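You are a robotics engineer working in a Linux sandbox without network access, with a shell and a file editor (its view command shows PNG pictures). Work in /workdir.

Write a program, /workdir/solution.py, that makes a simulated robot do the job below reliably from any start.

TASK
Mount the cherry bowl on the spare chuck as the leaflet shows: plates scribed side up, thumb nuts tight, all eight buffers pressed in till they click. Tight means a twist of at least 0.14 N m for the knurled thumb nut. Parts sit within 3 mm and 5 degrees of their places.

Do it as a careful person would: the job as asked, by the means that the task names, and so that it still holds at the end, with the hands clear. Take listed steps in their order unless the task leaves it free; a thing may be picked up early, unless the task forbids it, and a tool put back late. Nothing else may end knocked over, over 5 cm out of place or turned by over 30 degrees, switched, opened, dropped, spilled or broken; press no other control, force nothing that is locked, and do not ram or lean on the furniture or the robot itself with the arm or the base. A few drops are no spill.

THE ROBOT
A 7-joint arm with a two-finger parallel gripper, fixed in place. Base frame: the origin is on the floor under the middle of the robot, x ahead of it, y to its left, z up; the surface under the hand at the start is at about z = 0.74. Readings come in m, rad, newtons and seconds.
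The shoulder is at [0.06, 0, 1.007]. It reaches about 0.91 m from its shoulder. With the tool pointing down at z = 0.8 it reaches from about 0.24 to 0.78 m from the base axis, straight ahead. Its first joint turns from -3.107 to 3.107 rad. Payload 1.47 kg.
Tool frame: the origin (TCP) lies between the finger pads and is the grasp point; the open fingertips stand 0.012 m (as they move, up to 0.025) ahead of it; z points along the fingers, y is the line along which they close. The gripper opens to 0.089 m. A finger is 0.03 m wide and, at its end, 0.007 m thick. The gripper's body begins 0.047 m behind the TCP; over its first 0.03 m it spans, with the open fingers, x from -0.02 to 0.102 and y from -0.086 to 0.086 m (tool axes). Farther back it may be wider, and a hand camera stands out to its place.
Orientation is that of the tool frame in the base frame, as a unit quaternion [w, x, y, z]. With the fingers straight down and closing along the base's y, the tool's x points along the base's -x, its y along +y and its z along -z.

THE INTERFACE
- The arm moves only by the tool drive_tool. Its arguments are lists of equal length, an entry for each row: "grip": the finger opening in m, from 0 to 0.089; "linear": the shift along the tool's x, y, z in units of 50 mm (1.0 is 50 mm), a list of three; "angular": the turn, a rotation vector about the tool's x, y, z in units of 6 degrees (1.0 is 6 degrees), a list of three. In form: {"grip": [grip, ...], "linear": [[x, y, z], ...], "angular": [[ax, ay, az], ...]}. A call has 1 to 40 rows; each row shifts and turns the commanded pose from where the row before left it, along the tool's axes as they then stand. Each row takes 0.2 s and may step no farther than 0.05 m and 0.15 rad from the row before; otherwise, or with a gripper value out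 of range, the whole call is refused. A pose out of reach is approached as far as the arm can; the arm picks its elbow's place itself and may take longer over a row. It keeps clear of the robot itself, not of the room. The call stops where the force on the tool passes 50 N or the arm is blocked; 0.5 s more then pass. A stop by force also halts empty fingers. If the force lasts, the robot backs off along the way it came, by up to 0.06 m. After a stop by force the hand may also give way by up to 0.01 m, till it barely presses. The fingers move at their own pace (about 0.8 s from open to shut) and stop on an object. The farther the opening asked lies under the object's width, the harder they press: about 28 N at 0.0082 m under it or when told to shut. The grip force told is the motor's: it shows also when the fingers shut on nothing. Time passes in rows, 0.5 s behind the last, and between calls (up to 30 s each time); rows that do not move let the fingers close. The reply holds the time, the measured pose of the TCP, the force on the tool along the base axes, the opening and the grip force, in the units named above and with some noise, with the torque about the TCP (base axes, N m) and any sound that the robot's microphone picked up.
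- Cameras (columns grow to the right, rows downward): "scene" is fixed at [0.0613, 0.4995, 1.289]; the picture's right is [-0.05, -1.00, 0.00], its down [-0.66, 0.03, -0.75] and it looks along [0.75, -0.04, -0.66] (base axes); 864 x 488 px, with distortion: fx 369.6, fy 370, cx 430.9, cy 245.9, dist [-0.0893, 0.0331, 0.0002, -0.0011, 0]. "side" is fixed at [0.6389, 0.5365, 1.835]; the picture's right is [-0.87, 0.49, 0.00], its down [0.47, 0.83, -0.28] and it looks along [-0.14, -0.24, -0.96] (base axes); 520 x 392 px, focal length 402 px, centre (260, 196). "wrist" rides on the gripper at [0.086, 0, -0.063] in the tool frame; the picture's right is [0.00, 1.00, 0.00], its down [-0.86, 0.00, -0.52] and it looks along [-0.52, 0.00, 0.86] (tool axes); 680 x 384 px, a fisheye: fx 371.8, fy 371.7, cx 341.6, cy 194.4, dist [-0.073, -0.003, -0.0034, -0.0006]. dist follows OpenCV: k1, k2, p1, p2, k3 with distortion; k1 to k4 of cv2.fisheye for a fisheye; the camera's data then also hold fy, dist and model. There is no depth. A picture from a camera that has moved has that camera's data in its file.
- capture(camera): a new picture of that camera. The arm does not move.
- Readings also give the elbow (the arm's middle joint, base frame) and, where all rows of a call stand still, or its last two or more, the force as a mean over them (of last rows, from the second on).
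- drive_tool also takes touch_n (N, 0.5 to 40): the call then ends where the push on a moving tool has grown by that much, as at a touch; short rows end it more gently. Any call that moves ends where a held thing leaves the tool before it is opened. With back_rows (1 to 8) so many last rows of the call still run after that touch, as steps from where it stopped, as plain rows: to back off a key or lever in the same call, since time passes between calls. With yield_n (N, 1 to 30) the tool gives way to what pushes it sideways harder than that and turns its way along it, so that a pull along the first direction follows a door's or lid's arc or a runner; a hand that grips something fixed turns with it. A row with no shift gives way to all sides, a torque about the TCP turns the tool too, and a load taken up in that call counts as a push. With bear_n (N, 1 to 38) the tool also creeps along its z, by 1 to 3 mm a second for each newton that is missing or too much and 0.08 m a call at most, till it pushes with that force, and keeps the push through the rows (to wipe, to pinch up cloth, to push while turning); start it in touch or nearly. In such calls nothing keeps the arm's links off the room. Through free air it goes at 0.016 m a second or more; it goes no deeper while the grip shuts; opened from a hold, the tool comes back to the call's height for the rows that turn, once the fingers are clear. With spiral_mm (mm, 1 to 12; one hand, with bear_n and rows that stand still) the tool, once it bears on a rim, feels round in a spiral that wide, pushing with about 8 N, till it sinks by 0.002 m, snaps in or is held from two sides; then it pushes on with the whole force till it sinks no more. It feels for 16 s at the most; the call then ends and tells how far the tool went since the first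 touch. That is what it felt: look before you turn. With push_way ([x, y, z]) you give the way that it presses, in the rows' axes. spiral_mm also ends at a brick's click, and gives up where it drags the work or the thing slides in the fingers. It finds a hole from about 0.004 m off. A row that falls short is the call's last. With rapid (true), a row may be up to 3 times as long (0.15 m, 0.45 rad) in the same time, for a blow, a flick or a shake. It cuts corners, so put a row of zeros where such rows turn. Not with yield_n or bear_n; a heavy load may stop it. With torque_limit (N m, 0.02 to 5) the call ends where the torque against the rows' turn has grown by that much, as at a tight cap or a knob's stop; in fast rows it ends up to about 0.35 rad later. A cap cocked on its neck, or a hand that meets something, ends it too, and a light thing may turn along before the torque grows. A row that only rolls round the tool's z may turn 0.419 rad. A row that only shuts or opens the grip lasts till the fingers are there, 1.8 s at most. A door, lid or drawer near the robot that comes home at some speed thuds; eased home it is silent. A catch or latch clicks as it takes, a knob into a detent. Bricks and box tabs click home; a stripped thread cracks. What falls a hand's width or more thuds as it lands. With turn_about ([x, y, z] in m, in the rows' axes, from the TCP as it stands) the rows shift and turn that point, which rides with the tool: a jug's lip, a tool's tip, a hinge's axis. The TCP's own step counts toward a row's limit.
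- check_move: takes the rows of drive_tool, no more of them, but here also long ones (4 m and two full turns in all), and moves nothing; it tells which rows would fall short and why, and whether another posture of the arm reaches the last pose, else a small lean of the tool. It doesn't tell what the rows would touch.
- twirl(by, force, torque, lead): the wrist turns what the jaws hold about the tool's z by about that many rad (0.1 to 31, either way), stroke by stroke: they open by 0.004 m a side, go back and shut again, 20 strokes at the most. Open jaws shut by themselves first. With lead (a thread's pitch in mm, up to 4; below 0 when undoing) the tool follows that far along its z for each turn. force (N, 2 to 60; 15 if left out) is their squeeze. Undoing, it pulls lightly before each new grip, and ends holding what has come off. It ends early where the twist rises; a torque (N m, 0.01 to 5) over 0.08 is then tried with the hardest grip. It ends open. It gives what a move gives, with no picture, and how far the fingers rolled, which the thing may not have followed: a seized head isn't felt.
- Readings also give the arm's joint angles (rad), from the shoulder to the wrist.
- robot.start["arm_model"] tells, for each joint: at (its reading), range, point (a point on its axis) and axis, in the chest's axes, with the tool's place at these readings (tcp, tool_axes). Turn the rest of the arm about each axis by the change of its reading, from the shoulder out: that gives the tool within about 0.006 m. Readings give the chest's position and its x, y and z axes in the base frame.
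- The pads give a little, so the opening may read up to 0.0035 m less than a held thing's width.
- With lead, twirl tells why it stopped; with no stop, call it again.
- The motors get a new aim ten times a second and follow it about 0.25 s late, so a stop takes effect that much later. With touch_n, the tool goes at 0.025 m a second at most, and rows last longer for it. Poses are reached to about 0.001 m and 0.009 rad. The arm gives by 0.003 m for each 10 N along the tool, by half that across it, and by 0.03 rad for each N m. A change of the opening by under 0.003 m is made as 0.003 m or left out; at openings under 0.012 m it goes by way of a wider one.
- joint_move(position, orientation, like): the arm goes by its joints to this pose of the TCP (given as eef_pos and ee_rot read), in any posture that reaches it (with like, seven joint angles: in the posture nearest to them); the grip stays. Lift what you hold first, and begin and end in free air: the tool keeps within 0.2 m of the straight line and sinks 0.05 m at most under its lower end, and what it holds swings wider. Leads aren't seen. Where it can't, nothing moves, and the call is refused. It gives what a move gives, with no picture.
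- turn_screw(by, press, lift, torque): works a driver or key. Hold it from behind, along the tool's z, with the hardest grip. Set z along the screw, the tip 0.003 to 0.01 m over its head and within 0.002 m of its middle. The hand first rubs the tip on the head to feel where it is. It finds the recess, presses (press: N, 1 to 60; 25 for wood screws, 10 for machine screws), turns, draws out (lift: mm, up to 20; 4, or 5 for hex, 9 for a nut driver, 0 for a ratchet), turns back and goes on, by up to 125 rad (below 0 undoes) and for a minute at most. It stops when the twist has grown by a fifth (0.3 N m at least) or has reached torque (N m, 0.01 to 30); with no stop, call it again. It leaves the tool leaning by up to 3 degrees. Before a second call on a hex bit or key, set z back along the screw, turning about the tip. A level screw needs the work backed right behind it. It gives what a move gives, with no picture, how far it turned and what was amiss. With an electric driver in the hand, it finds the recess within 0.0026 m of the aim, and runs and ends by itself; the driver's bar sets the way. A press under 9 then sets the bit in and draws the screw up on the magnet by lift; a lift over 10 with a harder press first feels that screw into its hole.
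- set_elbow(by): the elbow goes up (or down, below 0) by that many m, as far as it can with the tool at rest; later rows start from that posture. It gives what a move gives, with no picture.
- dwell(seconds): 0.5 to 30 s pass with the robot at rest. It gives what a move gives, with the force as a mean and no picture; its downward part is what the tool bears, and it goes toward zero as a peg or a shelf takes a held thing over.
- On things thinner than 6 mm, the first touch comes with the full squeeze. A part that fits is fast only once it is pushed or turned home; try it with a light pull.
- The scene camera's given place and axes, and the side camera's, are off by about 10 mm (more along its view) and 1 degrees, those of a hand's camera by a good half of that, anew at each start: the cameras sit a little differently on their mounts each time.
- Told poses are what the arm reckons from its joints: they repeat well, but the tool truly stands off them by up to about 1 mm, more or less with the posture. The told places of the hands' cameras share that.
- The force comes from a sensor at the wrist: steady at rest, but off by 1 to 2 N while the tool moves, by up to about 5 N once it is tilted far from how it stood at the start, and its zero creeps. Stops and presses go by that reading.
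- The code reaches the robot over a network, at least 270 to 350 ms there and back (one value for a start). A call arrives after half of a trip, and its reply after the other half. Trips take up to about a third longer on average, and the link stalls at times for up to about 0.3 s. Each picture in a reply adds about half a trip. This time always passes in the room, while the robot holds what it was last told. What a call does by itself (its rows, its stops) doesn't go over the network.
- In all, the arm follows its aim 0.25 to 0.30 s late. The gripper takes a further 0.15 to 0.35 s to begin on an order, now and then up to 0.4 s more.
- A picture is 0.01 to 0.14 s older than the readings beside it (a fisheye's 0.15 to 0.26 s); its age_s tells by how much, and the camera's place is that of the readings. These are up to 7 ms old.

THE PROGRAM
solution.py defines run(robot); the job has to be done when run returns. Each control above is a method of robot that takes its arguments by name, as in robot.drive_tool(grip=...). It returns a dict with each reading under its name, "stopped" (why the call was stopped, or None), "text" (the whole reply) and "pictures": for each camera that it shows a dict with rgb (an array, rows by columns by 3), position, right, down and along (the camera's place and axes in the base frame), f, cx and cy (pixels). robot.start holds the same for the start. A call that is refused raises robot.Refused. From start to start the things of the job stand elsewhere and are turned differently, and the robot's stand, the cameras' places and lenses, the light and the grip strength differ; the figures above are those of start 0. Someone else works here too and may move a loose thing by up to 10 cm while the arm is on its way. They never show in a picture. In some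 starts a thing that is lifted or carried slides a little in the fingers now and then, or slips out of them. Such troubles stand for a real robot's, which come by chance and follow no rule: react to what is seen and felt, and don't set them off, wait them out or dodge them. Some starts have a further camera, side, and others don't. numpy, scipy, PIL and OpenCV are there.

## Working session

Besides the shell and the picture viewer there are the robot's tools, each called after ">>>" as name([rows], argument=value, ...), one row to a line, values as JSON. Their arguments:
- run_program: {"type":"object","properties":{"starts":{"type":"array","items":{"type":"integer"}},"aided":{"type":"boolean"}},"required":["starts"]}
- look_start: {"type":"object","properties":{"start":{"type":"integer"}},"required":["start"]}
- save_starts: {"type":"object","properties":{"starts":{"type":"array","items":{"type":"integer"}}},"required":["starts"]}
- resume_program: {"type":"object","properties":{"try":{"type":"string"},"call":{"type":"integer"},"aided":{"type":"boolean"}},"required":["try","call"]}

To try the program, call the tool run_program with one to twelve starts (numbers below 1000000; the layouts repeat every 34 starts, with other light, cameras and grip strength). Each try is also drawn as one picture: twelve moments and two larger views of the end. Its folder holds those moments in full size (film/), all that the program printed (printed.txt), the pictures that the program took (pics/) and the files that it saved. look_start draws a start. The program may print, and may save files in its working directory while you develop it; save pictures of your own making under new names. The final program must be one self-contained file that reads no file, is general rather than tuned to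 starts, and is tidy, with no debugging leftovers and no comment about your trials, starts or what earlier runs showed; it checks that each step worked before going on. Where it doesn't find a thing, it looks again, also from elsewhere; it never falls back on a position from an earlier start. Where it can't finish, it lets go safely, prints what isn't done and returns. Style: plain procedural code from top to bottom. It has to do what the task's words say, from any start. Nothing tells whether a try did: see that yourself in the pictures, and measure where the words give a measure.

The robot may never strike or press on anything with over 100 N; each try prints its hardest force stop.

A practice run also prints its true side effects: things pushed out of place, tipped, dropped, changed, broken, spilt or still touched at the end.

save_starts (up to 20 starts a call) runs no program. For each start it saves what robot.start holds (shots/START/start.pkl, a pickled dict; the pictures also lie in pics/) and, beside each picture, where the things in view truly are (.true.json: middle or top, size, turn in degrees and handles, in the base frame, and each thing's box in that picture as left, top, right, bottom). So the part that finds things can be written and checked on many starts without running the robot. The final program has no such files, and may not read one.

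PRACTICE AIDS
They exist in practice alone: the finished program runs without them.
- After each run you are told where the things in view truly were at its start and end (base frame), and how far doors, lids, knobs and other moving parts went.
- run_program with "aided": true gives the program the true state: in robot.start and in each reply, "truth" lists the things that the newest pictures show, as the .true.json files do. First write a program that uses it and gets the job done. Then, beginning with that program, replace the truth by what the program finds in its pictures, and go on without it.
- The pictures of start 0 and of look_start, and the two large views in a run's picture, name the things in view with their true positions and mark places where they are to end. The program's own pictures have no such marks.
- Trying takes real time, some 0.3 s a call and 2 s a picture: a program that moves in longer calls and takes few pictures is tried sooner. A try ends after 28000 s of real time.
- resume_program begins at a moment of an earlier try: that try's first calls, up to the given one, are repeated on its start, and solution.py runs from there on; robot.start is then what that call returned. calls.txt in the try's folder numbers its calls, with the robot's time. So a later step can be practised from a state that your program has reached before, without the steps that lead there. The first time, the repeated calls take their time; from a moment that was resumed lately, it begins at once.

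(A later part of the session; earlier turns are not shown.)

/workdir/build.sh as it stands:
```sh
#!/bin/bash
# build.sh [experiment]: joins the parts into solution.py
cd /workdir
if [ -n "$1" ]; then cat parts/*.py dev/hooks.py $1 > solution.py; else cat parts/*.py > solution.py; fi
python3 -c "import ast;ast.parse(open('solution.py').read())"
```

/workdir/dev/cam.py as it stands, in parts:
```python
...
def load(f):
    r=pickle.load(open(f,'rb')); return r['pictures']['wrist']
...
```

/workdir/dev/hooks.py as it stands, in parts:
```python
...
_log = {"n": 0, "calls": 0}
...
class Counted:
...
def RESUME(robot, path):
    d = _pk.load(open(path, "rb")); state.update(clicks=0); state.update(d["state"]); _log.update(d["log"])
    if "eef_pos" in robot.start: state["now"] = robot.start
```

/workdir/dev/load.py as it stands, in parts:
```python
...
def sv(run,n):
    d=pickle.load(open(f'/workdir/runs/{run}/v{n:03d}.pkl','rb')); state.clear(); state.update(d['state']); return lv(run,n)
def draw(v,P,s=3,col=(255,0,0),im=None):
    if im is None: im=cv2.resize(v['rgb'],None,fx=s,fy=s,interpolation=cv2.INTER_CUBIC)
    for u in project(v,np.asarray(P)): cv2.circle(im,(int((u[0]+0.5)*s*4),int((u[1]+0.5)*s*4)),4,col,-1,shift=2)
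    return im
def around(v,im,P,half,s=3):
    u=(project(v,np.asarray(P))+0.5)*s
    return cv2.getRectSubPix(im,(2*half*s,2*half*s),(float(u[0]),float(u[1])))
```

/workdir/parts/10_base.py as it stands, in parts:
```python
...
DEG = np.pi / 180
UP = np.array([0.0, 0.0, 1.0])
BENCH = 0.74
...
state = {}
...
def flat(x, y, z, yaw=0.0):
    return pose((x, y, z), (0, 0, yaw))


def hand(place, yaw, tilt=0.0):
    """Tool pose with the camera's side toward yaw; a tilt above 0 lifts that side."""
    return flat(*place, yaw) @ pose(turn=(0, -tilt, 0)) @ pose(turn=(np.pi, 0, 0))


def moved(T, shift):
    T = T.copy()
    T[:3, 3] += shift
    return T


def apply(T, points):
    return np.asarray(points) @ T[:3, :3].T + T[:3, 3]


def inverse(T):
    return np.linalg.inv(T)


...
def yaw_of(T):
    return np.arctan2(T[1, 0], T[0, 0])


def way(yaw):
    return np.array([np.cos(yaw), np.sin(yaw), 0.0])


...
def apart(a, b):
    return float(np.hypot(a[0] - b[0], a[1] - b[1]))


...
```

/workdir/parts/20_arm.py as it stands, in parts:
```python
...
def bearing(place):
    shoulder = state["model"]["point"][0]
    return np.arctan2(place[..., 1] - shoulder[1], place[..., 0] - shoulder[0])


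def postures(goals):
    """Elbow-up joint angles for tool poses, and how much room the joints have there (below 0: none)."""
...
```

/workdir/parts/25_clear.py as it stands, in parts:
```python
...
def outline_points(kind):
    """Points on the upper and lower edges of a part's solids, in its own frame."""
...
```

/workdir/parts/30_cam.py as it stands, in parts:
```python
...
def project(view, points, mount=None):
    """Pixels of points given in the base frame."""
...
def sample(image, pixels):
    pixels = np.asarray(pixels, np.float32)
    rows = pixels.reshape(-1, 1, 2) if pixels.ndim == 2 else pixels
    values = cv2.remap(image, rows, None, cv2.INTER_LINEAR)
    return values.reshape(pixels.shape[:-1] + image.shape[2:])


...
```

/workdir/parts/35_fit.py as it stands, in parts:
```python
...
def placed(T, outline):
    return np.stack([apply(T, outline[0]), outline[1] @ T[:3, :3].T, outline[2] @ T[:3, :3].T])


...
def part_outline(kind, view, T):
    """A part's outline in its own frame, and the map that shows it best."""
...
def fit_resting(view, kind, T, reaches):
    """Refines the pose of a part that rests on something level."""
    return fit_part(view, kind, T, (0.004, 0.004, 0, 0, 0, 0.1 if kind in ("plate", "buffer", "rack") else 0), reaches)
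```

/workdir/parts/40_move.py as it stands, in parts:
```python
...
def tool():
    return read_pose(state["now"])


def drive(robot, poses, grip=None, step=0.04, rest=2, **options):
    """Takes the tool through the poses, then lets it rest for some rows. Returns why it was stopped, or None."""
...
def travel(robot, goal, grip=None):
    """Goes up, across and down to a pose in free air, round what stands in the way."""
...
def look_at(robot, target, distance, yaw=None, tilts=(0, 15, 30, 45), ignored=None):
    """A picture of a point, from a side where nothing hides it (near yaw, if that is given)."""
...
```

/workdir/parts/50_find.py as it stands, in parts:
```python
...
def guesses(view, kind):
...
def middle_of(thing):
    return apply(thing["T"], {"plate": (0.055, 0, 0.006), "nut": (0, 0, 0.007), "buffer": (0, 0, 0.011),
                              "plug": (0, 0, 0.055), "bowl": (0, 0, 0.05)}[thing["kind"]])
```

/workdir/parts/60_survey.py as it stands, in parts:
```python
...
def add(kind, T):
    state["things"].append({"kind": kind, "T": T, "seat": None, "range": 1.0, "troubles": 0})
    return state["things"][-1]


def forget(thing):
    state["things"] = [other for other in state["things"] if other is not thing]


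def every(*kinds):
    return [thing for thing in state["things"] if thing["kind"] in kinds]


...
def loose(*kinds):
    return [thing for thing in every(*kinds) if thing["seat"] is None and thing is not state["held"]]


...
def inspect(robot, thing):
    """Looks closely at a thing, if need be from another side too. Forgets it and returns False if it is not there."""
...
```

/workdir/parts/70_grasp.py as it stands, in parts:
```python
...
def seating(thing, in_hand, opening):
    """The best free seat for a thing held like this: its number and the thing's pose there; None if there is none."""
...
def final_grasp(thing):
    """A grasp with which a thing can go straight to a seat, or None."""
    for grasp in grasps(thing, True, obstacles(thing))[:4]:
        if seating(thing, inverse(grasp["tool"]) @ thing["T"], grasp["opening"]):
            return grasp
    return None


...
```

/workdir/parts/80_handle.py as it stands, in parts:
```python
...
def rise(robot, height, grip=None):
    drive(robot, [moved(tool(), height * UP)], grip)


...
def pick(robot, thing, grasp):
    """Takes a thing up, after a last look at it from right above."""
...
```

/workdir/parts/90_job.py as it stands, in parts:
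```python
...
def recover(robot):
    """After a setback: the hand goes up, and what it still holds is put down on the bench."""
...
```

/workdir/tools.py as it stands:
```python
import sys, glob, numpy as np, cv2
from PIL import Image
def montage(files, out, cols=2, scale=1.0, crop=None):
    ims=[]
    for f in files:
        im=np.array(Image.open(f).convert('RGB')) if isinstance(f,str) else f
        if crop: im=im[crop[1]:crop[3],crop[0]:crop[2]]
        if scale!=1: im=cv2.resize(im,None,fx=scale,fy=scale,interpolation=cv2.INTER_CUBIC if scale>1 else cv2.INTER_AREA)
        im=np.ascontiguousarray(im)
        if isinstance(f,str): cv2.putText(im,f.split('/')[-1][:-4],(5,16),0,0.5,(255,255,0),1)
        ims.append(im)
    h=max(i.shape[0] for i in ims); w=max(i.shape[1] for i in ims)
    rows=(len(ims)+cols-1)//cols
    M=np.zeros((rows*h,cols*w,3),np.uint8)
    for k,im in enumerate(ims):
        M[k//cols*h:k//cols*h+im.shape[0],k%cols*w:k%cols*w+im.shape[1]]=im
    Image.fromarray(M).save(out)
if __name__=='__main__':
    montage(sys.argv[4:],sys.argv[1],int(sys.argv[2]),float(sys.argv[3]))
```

View /workdir/tmp/m.png

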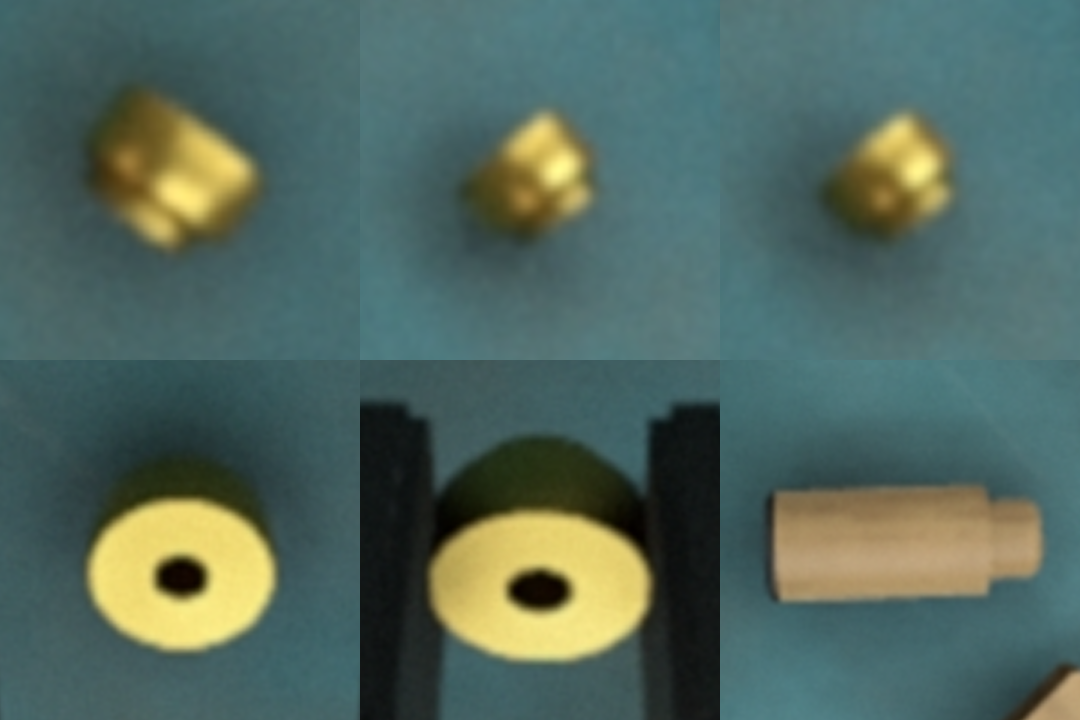

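```bash
cd /workdir && W=170 Q=1 ./LL 018_start3 456 463; echo; ./LL 018_start3 300 600 | grep PART | cut -c1-70 | head -30;  echo; W=150 ./LL 018_start4 35 76 | grep -v -e drive -e snap; echo; W=170 Q=1 ./LL 018_start2 454 460; W=250 Q=1 ./LL 018_start5 367 368
```

```text
1865 #456 drive 11 [0.4988, -0.0859, 0.8455] F [0.1, 0.1, 0.3] gap 0.0889 0.0 q [-0.1, 0.0, -0.1, 2.5, 0.3, 0.4, -0.7] 
1870 #457 snap 121
1870 #457 PART buffer [0.5115, -0.0806, 0.749] aside
1870 #458 drive 14 [0.5117, -0.08, 0.8075] F [-0.2, 0.1, 0.2] gap 0.0 19.1 q [-0.1, 0.2, -0.1, 2.3, 0.0, 0.6, -0.2] 
1876 #459 drive 12 {'touch_n': 2} [0.5121, -0.0809, 0.7821] F [-0.3, 0.0, 1.1] gap 0.0 19.2 q [-0.1, 0.3, -0.1, 2.3, 0.1, 0.6, -0.2] ["stopped in row 11 TOUCH]
1879 #460 drive 4 {'bear_n': 5} [0.5122, -0.081, 0.7821] F [-3.1, 0.4, 7.4] gap 0.0 22.3 q [-0.1, 0.3, -0.1, 2.3, 0.1, 0.6, -0.2] 
1880 #461 drive 17 {'bear_n': 5} [0.5239, -0.0903, 0.7811] F [-0.2, 0.1, 0.6] gap 0.0 18.8 q [-0.1, 0.3, -0.1, 2.2, 0.1, 0.6, -0.2] ['stopped in row 6: the force on the t
1882 #462 drive 4 [0.5238, -0.0905, 0.8216] F [-0.3, -0.1, 0.6] gap 0.0 18.9 q [-0.1, 0.2, -0.1, 2.2, 0.0, 0.7, -0.2] 
1884 #463 drive 11 [0.5445, -0.1208, 0.8457] F [-0.3, 0.0, 0.7] gap 0.0889 0.0 q [-0.1, 0.1, -0.1, 2.3, 0.2, 0.4, -0.4] 

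1425 #300 PART buffer [0.63, -0.0826, 0.749] direct
1491 #324 PART buffer [0.5589, -0.1141, 0.749] direct
1568 #350 PART buffer [0.4327, -0.1276, 0.749] direct
1629 #373 PART buffer [0.3281, -0.1273, 0.749] direct
1707 #399 PART buffer [0.5748, 0.1736, 0.749] aside
1740 #412 PART buffer [0.5115, -0.0812, 0.749] aside
1768 #421 PART buffer [0.512, -0.0805, 0.749] aside
1793 #430 PART buffer [0.512, -0.0805, 0.749] aside
1819 #439 PART buffer [0.5114, -0.0805, 0.749] aside
1844 #448 PART buffer [0.5115, -0.0804, 0.749] aside
1870 #457 PART buffer [0.5115, -0.0806, 0.749] aside
1892 #466 PART buffer [0.5114, -0.0802, 0.749] aside
1918 #475 PART buffer [0.5111, -0.0804, 0.749] aside
1943 #484 PART buffer [0.5112, -0.0804, 0.749] aside
1969 #493 PART buffer [0.5112, -0.0805, 0.749] aside
1994 #502 PART buffer [0.5111, -0.0806, 0.749] aside
2020 #511 PART buffer [0.5106, -0.0803, 0.749] aside
2045 #520 PART buffer [0.5107, -0.0802, 0.749] aside
2071 #529 PART buffer [0.5104, -0.0792, 0.749] aside
2097 #538 PART buffer [0.5107, -0.0805, 0.749] aside
2127 #551 PART buffer [0.5458, -0.1274, 0.749] direct
2202 #577 PART buffer [0.5772, 0.1715, 0.749] direct
2262 #600 PART plug [0.6949, -0.0919, 0.795] direct

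145 #38 hover buffer 5.0716 0.4167
145 #38 SETBACK the buffer is not where it was
160 #43 hover buffer 0.6378 0.7708
167 #48 grip buffer [-0.4879, -0.0288, 0.0] [-0.0, 0.0, 0.0] 0.5
194 #56 hover buffer 0.4624 0.7292
202 #61 grip buffer [-0.3974, 0.7718, -0.0] [0.0, -0.0, 0.0] 0.8056
237 #70 hover buffer 7.5146 0.375
237 #70 SETBACK the buffer is not where it was
258 #75 hover buffer 5.4555 0.3542
258 #75 SETBACK the buffer is not where it was

1820 #454 snap 122
1820 #454 grip buffer [-0.0634, -1.2222, -0.0] [0.0, 0.0, 0.0] 0.4
1820 #455 drive 4 [0.591, -0.1269, 0.8597] F [0.3, -0.1, 0.0] gap 0.0177 28.4 q [-0.3, 1.1, 0.1, 0.7, 0.1, 2.0, 0.2] 
1823 #456 drive 9 {'touch_n': 4} [0.5907, -0.1257, 0.8524] F [0.7, 0.5, 0.1] gap 0.0177 28.8 q [-0.3, 1.1, 0.1, 0.8, 0.1, 2.0, 0.3] ["stopped in row 6 TOUCH]
1825 #456 touch [0.0308, 0.664, 8.4932]
1825 #457 drive 8 {'bear_n': 5, 'yield_n': 1.5} [0.5905, -0.1258, 0.8502] F [2.0, 1.6, -1.3] gap 0.0177 27.8 q [-0.3, 1.1, 0.1, 0.7, 0.1, 2.0, 0.3] 
1827 #457 bear [-0.1692, 0.564, 6.2932]
1827 #458 drive 5 {'bear_n': 8, 'spiral_mm': 4} [0.5896, -0.1241, 0.845] F [0.9, 0.5, 8.0] gap 0.0177 28.0 q [-0.3, 1.1, 0.1, 0.7, 0.1, 2.0, 0.2] ['out of reach, approach
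1845 #458 spiral [-1.0692, 2.264, 1.0932]
1845 #459 drive 1 [0.5897, -0.1237, 0.8453] F [0.3, 0.2, 0.0] gap 0.0315 0.0 q [-0.3, 1.1, 0.1, 0.8, 0.1, 2.0, 0.2] 
1848 #460 drive 4 [0.5893, -0.123, 0.8858] F [0.2, 0.1, -0.1] gap 0.0315 0.1 q [-0.3, 1.1, 0.1, 0.6, 0.1, 2.1, 0.3] 
1622 #367 snap 124
1622 #368 drive 39 [0.4023, -0.0396, 0.9582] F [-0.9, -0.6, -0.7] gap 0.089 0.1 q [2.2, 0.9, -2.1, 2.6, 0.2, 1.0, 1.2] ["out of reach, approached as far as the arm can: row 2 (row 2: the arm would meet the robot's body; short by 0.007 m and 0.017 rad
1625 #368 SETBACK the arm did not get to its goal (out of reach)
```

```bash
cd /workdir && cat > tmp/a.py <<'E'
exec(open('/workdir/dev/load.py').read())
ims=[]
for run,n,p,h in (('018_start3',121,(0.5115,-0.0806,0.749),120),('018_start4',17,(0.602,0.21,0.749),120),('018_start4',18,(0.602,0.21,0.749),120),('018_start4',27,(0.602,0.21,0.749),120)):
    v=sv(run,n); P=np.vstack([placed(t['T'],part_outline('buffer',v,t['T'])[0])[0] for t in every('buffer')])
    ims.append(cv2.resize(around(v,draw(v,P,2,(0,255,0)),p,h,2),(400,400)))
    if n==121: print([ (t['kind'],t['T'][:2,3],yaw_of(t['T'])) for t in every('rack')])
tools.montage(ims,'tmp/m.png',4,0.9)
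for n in range(12,18):
    v=sv('018_start6',n); p=np.array([0.52,0.075,0.81]); u=project(v,p)
    if 0<u[0]<680 and 0<u[1]<384: print(n,u,[ (g[:2,3],fit_resting(v,'plug',g,(4,2.5,2))[1]) for g in guesses(v,'plug') if apart(g[:3,3],p)<0.03], [round(float(sample(v[c],u[None])[0]),2) for c in ('red','blue','light')])
E
python3 tmp/a.py; W=150 ./LL 018_start3 412 420 | grep -v snap
```

```text
[('rack', array([0.5292, 0.0268]), np.float64(-0.00048545444602991625))]
13 [171.9789 303.0728] [] [0.31, -0.06, -0.65]
15 [574.7193 330.5865] [] [0.34, 0.0, -0.2]
17 [205.2047 262.2957] [] [0.29, -0.02, -0.62]
1740 #412 PART buffer [0.5115, -0.0812, 0.749] aside
1740 #413 drive 25 [0.5118, -0.0815, 0.8082] F [-0.1, 0.0, 0.6] gap 0.0 23.0 
1748 #414 drive 12 {'touch_n': 2} [0.5125, -0.082, 0.7821] F [0.1, 0.1, 0.8] gap 0.0 22.8 ["stopped in row 11 TOUCH]
1751 #415 drive 4 {'bear_n': 5} [0.5125, -0.0821, 0.7816] F [-1.7, 0.4, 5.0] gap 0.0 22.2 
1753 #416 drive 18 {'bear_n': 5} [0.5585, -0.1206, 0.7644] F [0.5, 0.2, 1.1] gap 0.0 22.9 
1757 #417 drive 4 [0.5584, -0.1209, 0.8046] F [0.5, 0.1, 0.5] gap 0.0 22.4 
1759 #418 drive 14 [0.5457, -0.1249, 0.8457] F [0.4, 0.3, 0.7] gap 0.0889 0.0 
1763 #420 drive 11 [0.5011, -0.0887, 0.8455] F [0.5, -0.2, 0.9] gap 0.0889 0.1 
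```

View /workdir/tmp/m.png

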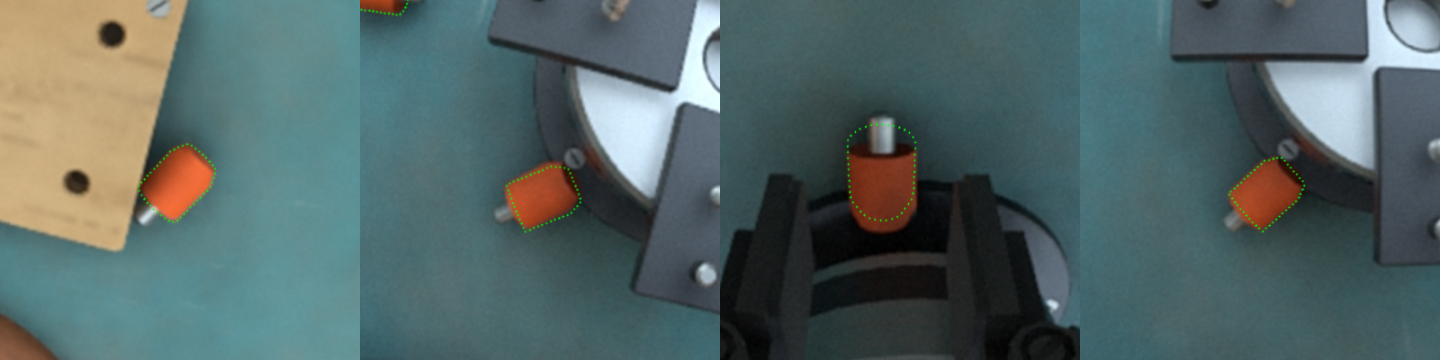

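```bash
cd /workdir && cat > dev/e7.py <<'E'
def run(robot):
    robot = Counted(robot)
    RESUME(robot, "/workdir/runs/018_start6/c0034.pkl" if _os.path.exists("/workdir/runs/018_start6/c0034.pkl") else sorted(__import__("glob").glob("/workdir/runs/018_start6/c*.pkl"))[0])
    state["held"] = None
    def show(tag):
        print(tag, "%.1f" % state["now"]["time"], np.round(state["now"]["joint angles"], 2), np.round(state["now"]["elbow"], 2), np.round(tool()[:3, 3], 3), [l for l in state["now"]["text"].split("\n") if l.startswith(("stop", "out", "the", "elbow w"))][:2])
    show("start")
    drive(robot, [moved(tool(), 0.12 * UP)]); show("up")
    print(np.round(postures([tool()])[0], 2))
    state["now"] = robot.set_elbow(by=0.2); show("elbow")
    for _ in range(2):
        state["now"] = robot.joint_move(position=state["now"]["eef_pos"], orientation=state["now"]["ee_rot"], like=postures([tool()])[0][0].tolist()); show("joint")
    for r, side in ((0.28, -0.3), (0.6, 0.3), (0.28, 0.6), (0.62, -0.5), (0.3, 0.2), (0.6, 0.1)):
        travel(robot, hand(np.array([0.06, 0, 0.95]) + r * way(side), side + np.pi - 2 * side - 1.5)); show("go")
        state["now"] = robot.set_elbow(by=0.2); show("elbow")
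E
./build.sh dev/e7.py; python3 - <<'E'
import json,glob,collections
c=collections.Counter()
for f in glob.glob('/workdir/shots/*/pics/*.true.json'):
    for t in json.load(open(f))['things']: c[t['name'],t.get('tilt'),t['foot_top_z'][1]]+=1
print(c)
E
```

```text
Counter({('rubber buffer', 90, 0.758): 588, ('quarter plate', 0, 0.752): 408, ('knurled thumb nut', 0, 0.754): 408, ('padded support plug', 0, 0.81): 102, ('upturned cherry bowl', 0, 0.797): 102, ('rubber buffer', 90, 0.759): 9, ('rubber buffer', 90, 0.76): 6, ('rubber buffer', 90, 0.761): 3, ('rubber buffer', 90, 0.762): 3, ('rubber buffer', 70, 0.764): 3})
```

>>> resume_program(try="runs/018_start6", call=19)

```text
start 6: the program ran to its end; ended at 154 s after 24 calls; force stops 0; side effects: none; picture: runs/019_start6/film.png
truly, at the start (base frame, m): quarter plate middle [0.4, 0.223, 0.746], turned 85.0 degrees; quarter plate middle [0.581, 0.15, 0.746], turned 83.0 degrees; quarter plate middle [0.346, -0.046, 0.746], turned -29.0 degrees; quarter plate middle [0.487, 0.375, 0.746], turned 148.0 degrees; padded support plug middle [0.52, 0.075, 0.775], turned -96.0 degrees; upturned cherry bowl middle [0.405, -0.37, 0.769], turned 79.0 degrees; knurled thumb nut middle [0.579, 0.051, 0.747], turned -12.0 degrees; knurled thumb nut middle [0.587, 0.257, 0.747], turned -134.0 degrees; knurled thumb nut middle [0.626, -0.038, 0.747], turned -167.0 degrees; knurled thumb nut middle [0.297, 0.286, 0.747], turned 21.0 degrees; rubber buffer middle [0.379, -0.146, 0.749], turned 176.0 degrees; rubber buffer middle [0.405, -0.219, 0.749], turned -24.0 degrees; rubber buffer middle [0.522, -0.177, 0.749], turned -142.0 degrees; rubber buffer middle [0.463, -0.239, 0.749], turned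 163.0 degrees; rubber buffer middle [0.635, -0.106, 0.749], turned -172.0 degrees; rubber buffer middle [0.467, -0.121, 0.749], turned -21.0 degrees
truly, at the end (base frame, m): quarter plate middle [0.4, 0.223, 0.746], turned 85.0 degrees; quarter plate middle [0.581, 0.15, 0.746], turned 83.0 degrees; quarter plate middle [0.346, -0.046, 0.746], turned -29.0 degrees; quarter plate middle [0.487, 0.375, 0.746], turned 148.0 degrees; padded support plug middle [0.52, 0.075, 0.775], turned -96.0 degrees; upturned cherry bowl middle [0.405, -0.37, 0.769], turned 79.0 degrees; knurled thumb nut middle [0.579, 0.051, 0.747], turned -12.0 degrees; knurled thumb nut middle [0.587, 0.257, 0.747], turned -134.0 degrees; knurled thumb nut middle [0.626, -0.038, 0.747], turned -167.0 degrees; knurled thumb nut middle [0.297, 0.286, 0.747], turned 21.0 degrees; rubber buffer middle [0.379, -0.146, 0.749], turned 176.0 degrees; rubber buffer middle [0.405, -0.219, 0.749], turned -24.0 degrees; rubber buffer middle [0.522, -0.177, 0.749], turned -142.0 degrees; rubber buffer middle [0.463, -0.239, 0.749], turned 163.0 degrees; rubber buffer middle [0.635, -0.106, 0.749], turned -172.0 degrees; rubber buffer middle [0.467, -0.121, 0.749], turned -21.0 degrees
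start 63.3 [ 1.04  1.13 -1.54  1.8   0.89  1.53  1.9 ] [0.24 0.2  1.13] [ 0.544 -0.056  0.877] []
up 65.2 [ 1.01  0.99 -1.69  1.6   0.74  1.75  1.93] [0.23 0.18 1.17] [ 0.543 -0.056  0.996] []
[[-0.05  0.22  0.    1.66 -0.14  1.49  2.59]]
elbow 67.2 [ 0.69  0.32 -0.87  1.66  0.07  1.48  2.43] [0.18 0.05 1.28] [ 0.544 -0.056  0.996] ['out of reach, approached as far as the arm can: row 1']
joint 69.2 [-0.02  0.22 -0.03  1.66 -0.13  1.48  2.59] [ 0.18 -0.    1.28] [ 0.544 -0.056  0.997] []
joint 70.3 [-0.02  0.22 -0.03  1.66 -0.13  1.48  2.59] [ 0.18 -0.    1.28] [ 0.544 -0.056  0.996] []
go 81.4 [ 0.23 -0.74 -0.46  2.66 -0.33  1.19 -1.94] [-0.09 -0.06  1.26] [ 0.328 -0.083  0.95 ] []
elbow 82.7 [ 0.11 -0.71 -0.36  2.66 -0.26  1.17 -2.01] [-0.09 -0.04  1.26] [ 0.328 -0.083  0.95 ] ['out of reach, approached as far as the arm can: row 1']
go 96.6 [ 0.4   0.46 -0.12  1.48  0.06  1.2  -1.08] [0.22 0.06 1.25] [0.634 0.177 0.95 ] []
elbow 97.8 [ 0.4   0.46 -0.12  1.48  0.06  1.2  -1.08] [0.22 0.06 1.25] [0.634 0.177 0.95 ] ['out of reach, approached as far as the arm can: row 1']
go 110.1 [ 0.56 -0.66  0.03  2.67  0.02  1.13 -0.46] [-0.06 -0.07  1.27] [0.292 0.159 0.948] []
elbow 111.3 [ 0.56 -0.66  0.03  2.67  0.02  1.13 -0.46] [-0.06 -0.07  1.27] [0.292 0.158 0.948] ['out of reach, approached as far as the arm can: row 1']
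go 125.9 [-0.15  0.59 -0.49  1.35  0.28  1.28 -2.8 ] [ 0.26 -0.06  1.23] [ 0.604 -0.297  0.949] []
elbow 127.3 [-0.28  0.56 -0.3   1.35  0.17  1.26 -2.74] [ 0.24 -0.07  1.23] [ 0.604 -0.298  0.95 ] ['out of reach, approached as far as the arm can: row 1']
go 139.6 [ 0.15 -0.58  0.04  2.62  0.03  1.1  -1.26] [-0.06 -0.02  1.28] [0.355 0.06  0.95 ] []
elbow 140.8 [ 0.15 -0.58  0.04  2.62  0.03  1.1  -1.26] [-0.06 -0.02  1.28] [0.355 0.06  0.95 ] ['out of reach, approached as far as the arm can: row 1']
go 152.4 [ 0.1   0.46  0.    1.48  0.    1.21 -1.44] [0.24 0.02 1.25] [0.657 0.059 0.95 ] []
elbow 153.6 [ 0.1   0.46  0.    1.48  0.    1.21 -1.44] [0.24 0.02 1.25] [0.657 0.059 0.95 ] ['out of reach, approached as far as the arm can: row 1']
```

```bash
cd /workdir && grep -e ' PART' -e seated runs/018_start1/log.txt | awk '{print $2,$3,$4,$NF}' | grep seated | awk '{printf "%s:%s ",$1,$3}'; ls runs/018_start1/c*.pkl | xargs -n1 basename | tr -d 'c.pkl' | tr '\n' ' '
cat > dev/e8.py <<'E'
import json as _json
def run(robot):
    robot = Counted(robot)
    job = _json.load(open("/workdir/dev/drops.json"))
    RESUME(robot, job["ck"])
    chuck = every("chuck")[0]["T"]
    for i, (kind, x, y, height, yaw, speed) in enumerate(job["drops"]):
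        try:
            cands = [t for t in loose(kind) if not t.get("used") and final_grasp(t)]
            if not cands: print("none", kind); continue
            thing = cands[0]; thing["used"] = True
            if not inspect(robot, thing): continue
            grasp = final_grasp(thing); pick(robot, thing, grasp)
            k, T = seating(thing, thing["in_hand"], grasp["opening"])
            if kind == "plate": T = chuck @ flat(0, 0, 0, yaw * DEG)
            T = moved(T, apply(chuck, (x, y, 0)) - middle_of({**thing, "T": T}))
            T = moved(T, (BENCH + height - apply(T, outline_points(kind))[:, 2].min()) * UP)
            goal = T @ inverse(thing["in_hand"])
            shift = -speed * 0.2 * way(np.arctan2(y, x))
            travel(robot, moved(goal, -3 * shift))
            state["held"] = None; forget(thing)
            drive(robot, [moved(goal, k * shift) for k in (-2, -1, 0, 1, 2)], grasp["width"] + 0.012)
            rise(robot, 0.05)
            spot = apply(chuck, (x, y, -0.04))
            n0 = _log["n"]
            look_at(robot, spot, 0.33)
            tr = _pk.load(open("v%03d.pkl" % _log["n"], "rb"))["truth"]
            tr = [t for t in (tr["things"] if isinstance(tr, dict) else tr) if t["name"].endswith(kind)]
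            tr = [t for t in tr if all(np.linalg.norm(middle_of(o) - t["centre"]) > 0.012 for o in every(kind))]
            t = min(tr, key=lambda t: apart(t["centre"], spot)) if tr else None
            if t: spot = np.array(t["centre"])
            side = bearing(spot)
            for turn in (0, 2, -2):
                look_at(robot, spot, 0.22, side + turn, (30, 40))
            print(i, kind, (x, y, height, speed), "views", n0 + 1, _log["n"], t and (np.round(np.array(t["centre"]) - chuck[:3, 3] * [1, 1, 0] - BENCH * UP, 3).tolist(), t["tilt"], t["yaw"]))
            if t: add(kind, moved(T, np.array(t["centre"]) - middle_of({**thing, "T": T})))["used"] = True
        except Setback as e:
            print(i, e); recover(robot)
E
./build.sh dev/e8.py
```

```text
#49:plate #66:plate #87:plate #118:plate #137:nut #156:nut #175:nut #196:nut #213:buffer #218:buffer #236:buffer #241:buffer #259:buffer #264:buffer #294:buffer #300:buffer #333:buffer #339:buffer #371:buffer #377:buffer #410:buffer #416:buffer #450:buffer #455:buffer #488:plug #507:bowl 0032 0049 0066 0087 0101 0118 0137 0156 0175 0196 0218 0241 0264 0277 0300 0313 0339 0352 0377 0391 0416 0431 0455 0469 0488 0507 
```

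```bash
cd /workdir && cat > dev/drops.json <<'E'
{"ck":"/workdir/runs/018_start1/c0196.pkl","drops":[
["buffer",-0.10,0.22,0.03,0,0.15],["buffer",0.05,0.33,0.10,0,0.15],["buffer",-0.07,0.30,0.10,0,0.15],
["buffer",0.0,0.06,0.10,0,0.1],["buffer",-0.005,0.0,0.10,0,0.1],["buffer",-0.09,0.0,0.10,0,0.1],["plug",0.1,0.2,0.03,0,0.15]]}
E
```

```text
(no output)
```

>>> resume_program(try="runs/018_start1", call=196, aided=true)

```text
start 1: the program ran to its end; ended at 1387 s after 63 calls; force stops 0; side effects: none; picture: runs/020_start1/film.png
truly, at the start (base frame, m): quarter plate middle [0.379, 0.17, 0.746], turned -9.0 degrees; quarter plate middle [0.58, 0.145, 0.746], turned -175.0 degrees; quarter plate middle [0.507, 0.46, 0.746], turned -92.0 degrees; quarter plate middle [0.73, 0.325, 0.746], turned 170.0 degrees; padded support plug middle [0.724, -0.316, 0.775], turned -43.0 degrees; upturned cherry bowl middle [0.341, -0.035, 0.769], turned 171.0 degrees; knurled thumb nut middle [0.422, 0.339, 0.747], turned 127.0 degrees; knurled thumb nut middle [0.498, 0.313, 0.747], turned 140.0 degrees; knurled thumb nut middle [0.371, 0.344, 0.747], turned 100.0 degrees; knurled thumb nut middle [0.305, 0.133, 0.747], turned -131.0 degrees; rubber buffer middle [0.455, 0.134, 0.749], turned 150.0 degrees; rubber buffer middle [0.378, -0.224, 0.749], turned 152.0 degrees; rubber buffer middle [0.657, -0.014, 0.749], turned -69.0 degrees; rubber buffer middle [0.531, -0.413, 0.749], turned -33.0 degrees; rubber buffer middle [0.474, -0.147, 0.749], turned 166.0 degrees; rubber buffer middle [0.428, -0.296, 0.749], turned 69.0 degrees
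truly, at the end (base frame, m): quarter plate middle [0.558, 0.012, 0.812], turned 0.0 degrees; quarter plate middle [0.453, 0.012, 0.812], turned -180.0 degrees; quarter plate middle [0.505, -0.039, 0.812], turned -90.0 degrees; quarter plate middle [0.505, 0.065, 0.812], turned 90.0 degrees; padded support plug middle [0.724, -0.316, 0.775], turned -43.0 degrees; upturned cherry bowl middle [0.341, -0.035, 0.769], turned 171.0 degrees; knurled thumb nut middle [0.465, 0.013, 0.825], turned 75.0 degrees; knurled thumb nut middle [0.505, 0.053, 0.825], turned 104.0 degrees; knurled thumb nut middle [0.505, -0.027, 0.825], turned 35.0 degrees; knurled thumb nut middle [0.545, 0.013, 0.825], turned -168.0 degrees; rubber buffer middle [0.352, 0.357, 0.749], turned 174.0 degrees; rubber buffer middle [0.378, -0.224, 0.749], turned 152.0 degrees; rubber buffer middle [0.538, 0.159, 0.749], turned -179.0 degrees; rubber buffer middle [0.531, -0.413, 0.749], turned -33.0 degrees; rubber buffer middle [0.474, -0.147, 0.749], turned 166.0 degrees; rubber buffer middle [0.376, 0.282, 0.749], turned 14.0 degrees
0 buffer (-0.1, 0.22, 0.03, 0.15) views 63 66 ([-0.129, 0.27, 0.009], 90, 14.0)
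1 the arm did not get to its goal (out of reach)
2 buffer (-0.07, 0.3, 0.1, 0.15) views 73 76 ([-0.153, 0.345, 0.009], 90, 174.0)
none buffer
none buffer
none buffer
none plug
```

```bash
cd /workdir && cat > dev/drops.json <<'E'
{"ck":"/workdir/runs/018_start1/c0118.pkl","drops":[
["nut",-0.10,0.22,0.10,0,0.2],["nut",0.0,0.065,0.10,0,0.1],["nut",-0.01,0.0,0.10,0,0.1],["nut",0.0,-0.09,0.10,0,0.1],["plug",-0.05,-0.02,0.11,0,0.1],["bowl",-0.09,0.06,0.11,0,0.1]]}
E
```

```text
(no output)
```

>>> resume_program(try="runs/018_start1", call=118, aided=true)

```text
start 1: the program ran to its end; ended at 614 s after 80 calls; force stops 0; side effects: bowl jaw nut on the floor; picture: runs/021_start1/film.png
truly, at the start (base frame, m): quarter plate middle [0.379, 0.17, 0.746], turned -9.0 degrees; quarter plate middle [0.58, 0.145, 0.746], turned -175.0 degrees; quarter plate middle [0.507, 0.46, 0.746], turned -92.0 degrees; quarter plate middle [0.73, 0.325, 0.746], turned 170.0 degrees; padded support plug middle [0.724, -0.316, 0.775], turned -43.0 degrees; upturned cherry bowl middle [0.341, -0.035, 0.769], turned 171.0 degrees; knurled thumb nut middle [0.422, 0.339, 0.747], turned 127.0 degrees; knurled thumb nut middle [0.498, 0.313, 0.747], turned 140.0 degrees; knurled thumb nut middle [0.371, 0.344, 0.747], turned 100.0 degrees; knurled thumb nut middle [0.305, 0.133, 0.747], turned -131.0 degrees; rubber buffer middle [0.455, 0.134, 0.749], turned 150.0 degrees; rubber buffer middle [0.378, -0.224, 0.749], turned 152.0 degrees; rubber buffer middle [0.657, -0.014, 0.749], turned -69.0 degrees; rubber buffer middle [0.531, -0.413, 0.749], turned -33.0 degrees; rubber buffer middle [0.474, -0.147, 0.749], turned 166.0 degrees; rubber buffer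 middle [0.428, -0.296, 0.749], turned 69.0 degrees
truly, at the end (base frame, m): quarter plate middle [0.558, 0.012, 0.812], turned 0.0 degrees; quarter plate middle [0.453, 0.012, 0.812], turned -180.0 degrees; quarter plate middle [0.505, -0.039, 0.812], turned -90.0 degrees; quarter plate middle [0.505, 0.065, 0.812], turned 91.0 degrees; padded support plug middle [0.724, -0.316, 0.775], turned -43.0 degrees; upturned cherry bowl middle [0.402, 0.068, 0.807], turned -147.0 degrees; knurled thumb nut middle [0.422, 0.339, 0.747], turned 127.0 degrees; knurled thumb nut middle [0.73, 2.707, 0.011], turned -109.0 degrees; knurled thumb nut middle [0.448, 0.011, 0.825], turned 63.0 degrees; knurled thumb nut middle [0.366, 0.314, 0.747], turned -176.0 degrees; rubber buffer middle [0.454, 0.133, 0.749], turned -120.0 degrees; rubber buffer middle [0.378, -0.224, 0.749], turned 152.0 degrees; rubber buffer middle [0.657, -0.014, 0.749], turned -69.0 degrees; rubber buffer middle [0.531, -0.413, 0.749], turned -33.0 degrees; rubber buffer middle [0.474, -0.147, 0.749], turned 166.0 degrees; rubber buffer middle [0.428, -0.296, 0.749], turned 69.0 degrees
0 nut (-0.1, 0.22, 0.1, 0.2) views 43 46 ([-0.139, 0.302, 0.007], 0, -176.0)
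1 nut (0.0, 0.065, 0.1, 0.1) views 50 50 ([0.201, 2.626, -0.729], 90, -109.0)
2 nut (-0.01, 0.0, 0.1, 0.1) views 54 57 ([-0.057, -0.0, 0.085], 0, 62.0)
3 the arm did not get to its goal (out of reach)
none plug
5 bowl (-0.09, 0.06, 0.11, 0.1) views 61 64 ([-0.103, 0.056, 0.067], 51, -147.0)
```

```bash
cd /workdir && cat > dev/drops.json <<'E'
{"ck":"/workdir/runs/018_start1/c0032.pkl","drops":[
["plate",0.0,-0.088,0.10,-90,0.05],["plate",-0.064,0.0,0.10,180,0.05],["plate",0.0,0.078,0.10,90,0.05],["plate",-0.12,0.33,0.04,90,0.1]]}
E
```

```text
(no output)
```

>>> resume_program(try="runs/018_start1", call=32, aided=true)

```text
start 1: the program ran to its end; ended at 272 s after 44 calls; force stops 0; side effects: none; picture: runs/022_start1/film.png
truly, at the start (base frame, m): quarter plate middle [0.379, 0.17, 0.746], turned -9.0 degrees; quarter plate middle [0.58, 0.145, 0.746], turned -175.0 degrees; quarter plate middle [0.507, 0.46, 0.746], turned -92.0 degrees; quarter plate middle [0.73, 0.325, 0.746], turned 170.0 degrees; padded support plug middle [0.724, -0.316, 0.775], turned -43.0 degrees; upturned cherry bowl middle [0.341, -0.035, 0.769], turned 171.0 degrees; knurled thumb nut middle [0.422, 0.339, 0.747], turned 127.0 degrees; knurled thumb nut middle [0.498, 0.313, 0.747], turned 140.0 degrees; knurled thumb nut middle [0.371, 0.344, 0.747], turned 100.0 degrees; knurled thumb nut middle [0.305, 0.133, 0.747], turned -131.0 degrees; rubber buffer middle [0.455, 0.134, 0.749], turned 150.0 degrees; rubber buffer middle [0.378, -0.224, 0.749], turned 152.0 degrees; rubber buffer middle [0.657, -0.014, 0.749], turned -69.0 degrees; rubber buffer middle [0.531, -0.413, 0.749], turned -33.0 degrees; rubber buffer middle [0.474, -0.147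, 0.749], turned 166.0 degrees; rubber buffer middle [0.428, -0.296, 0.749], turned 69.0 degrees
truly, at the end (base frame, m): quarter plate middle [0.418, 0.019, 0.749], turned 11.0 degrees; quarter plate middle [0.504, -0.124, 0.757], turned 102.0 degrees; quarter plate middle [0.507, 0.46, 0.746], turned -92.0 degrees; quarter plate middle [0.73, 0.325, 0.746], turned 170.0 degrees; padded support plug middle [0.724, -0.316, 0.775], turned -43.0 degrees; upturned cherry bowl middle [0.282, -0.076, 0.769], turned 158.0 degrees; knurled thumb nut middle [0.422, 0.339, 0.747], turned 127.0 degrees; knurled thumb nut middle [0.498, 0.313, 0.747], turned 140.0 degrees; knurled thumb nut middle [0.371, 0.344, 0.747], turned 100.0 degrees; knurled thumb nut middle [0.305, 0.133, 0.747], turned -131.0 degrees; rubber buffer middle [0.455, 0.134, 0.749], turned 150.0 degrees; rubber buffer middle [0.378, -0.224, 0.749], turned 152.0 degrees; rubber buffer middle [0.657, -0.014, 0.749], turned -69.0 degrees; rubber buffer middle [0.531, -0.413, 0.749], turned -33.0 degrees; rubber buffer middle [0.463, -0.187, 0.749], turned 76.0 degrees; rubber buffer middle [0.428, -0.296, 0.749], turned 69.0 degrees
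0 plate (0.0, -0.088, 0.1, 0.05) views 20 23 ([-0.001, -0.136, 0.017], 163, 102.0)
1 plate (-0.064, 0.0, 0.1, 0.05) views 27 30 ([-0.087, 0.007, 0.009], 174, 11.0)
2 the arm did not get to its goal (out of reach)
none plate
```

```bash
cd /workdir && for r in 020 021 022; do ./L $r | grep "out of reach," | cut -c1-330 | sed 's/.*\[.out of reach, approached as far as the arm can//' ; done; cat > tmp/a.py <<'E'
exec(open('/workdir/dev/load.py').read())
ims=[]
for run,n in (('022_start1',21),('022_start1',29),('021_start1',62)):
    v=sv(run,n); ims.append(cv2.resize(v['rgb'][20:360,170:510],(400,400)))
v=sv('018_start5',35); ims.append(cv2.resize(v['rgb'][20:360,170:510],(400,400)))
import re
L=open('runs/018_start3/log.txt').read().split('\n'); ns=[int(L[i-1].split()[3]) for i,l in enumerate(L) if ' grip buffer' in l]
for n in ns[6:14]:
    v=sv('018_start3',n); th=state['held']; T=v['tool']@th['in_hand']
    P=np.vstack([placed(T,part_outline('buffer',v,T)[0])[0],apply(T,[0.003*way(a)-0.009*UP for a in np.arange(12)*np.pi/6])])
    ims.append(cv2.resize(around(v,draw(v,P,4,(0,255,0)),apply(T,(0,0,0.005)),62,4),(400,400)))
tools.montage(ims,'tmp/m.png',4,0.9)
E
python3 tmp/a.py
```

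```text
: row 21 (row 21: the arm is stretched; short by 0.03 m and 0.035 rad)']
: row 1 (row 1: the arm is stretched; short by 0.03 m and 0.0 rad)']
: row 24 (row 24: joint 1 at its end (1 is at the shoulder); short by 0.003 m and 0.0 rad)']
: row 2 (row 2: joint 1 at its end (1 is at the shoulder); short by 0.01 m and 0.0 rad)']
: row 23 (row 23: joint 1 at its end (1 is at the shoulder); short by 0.014 m and 0.035 rad)']
: row 1 (row 1: joint 1 at its end (1 is at the shoulder); short by 0.026 m and 0.0 rad)']
```

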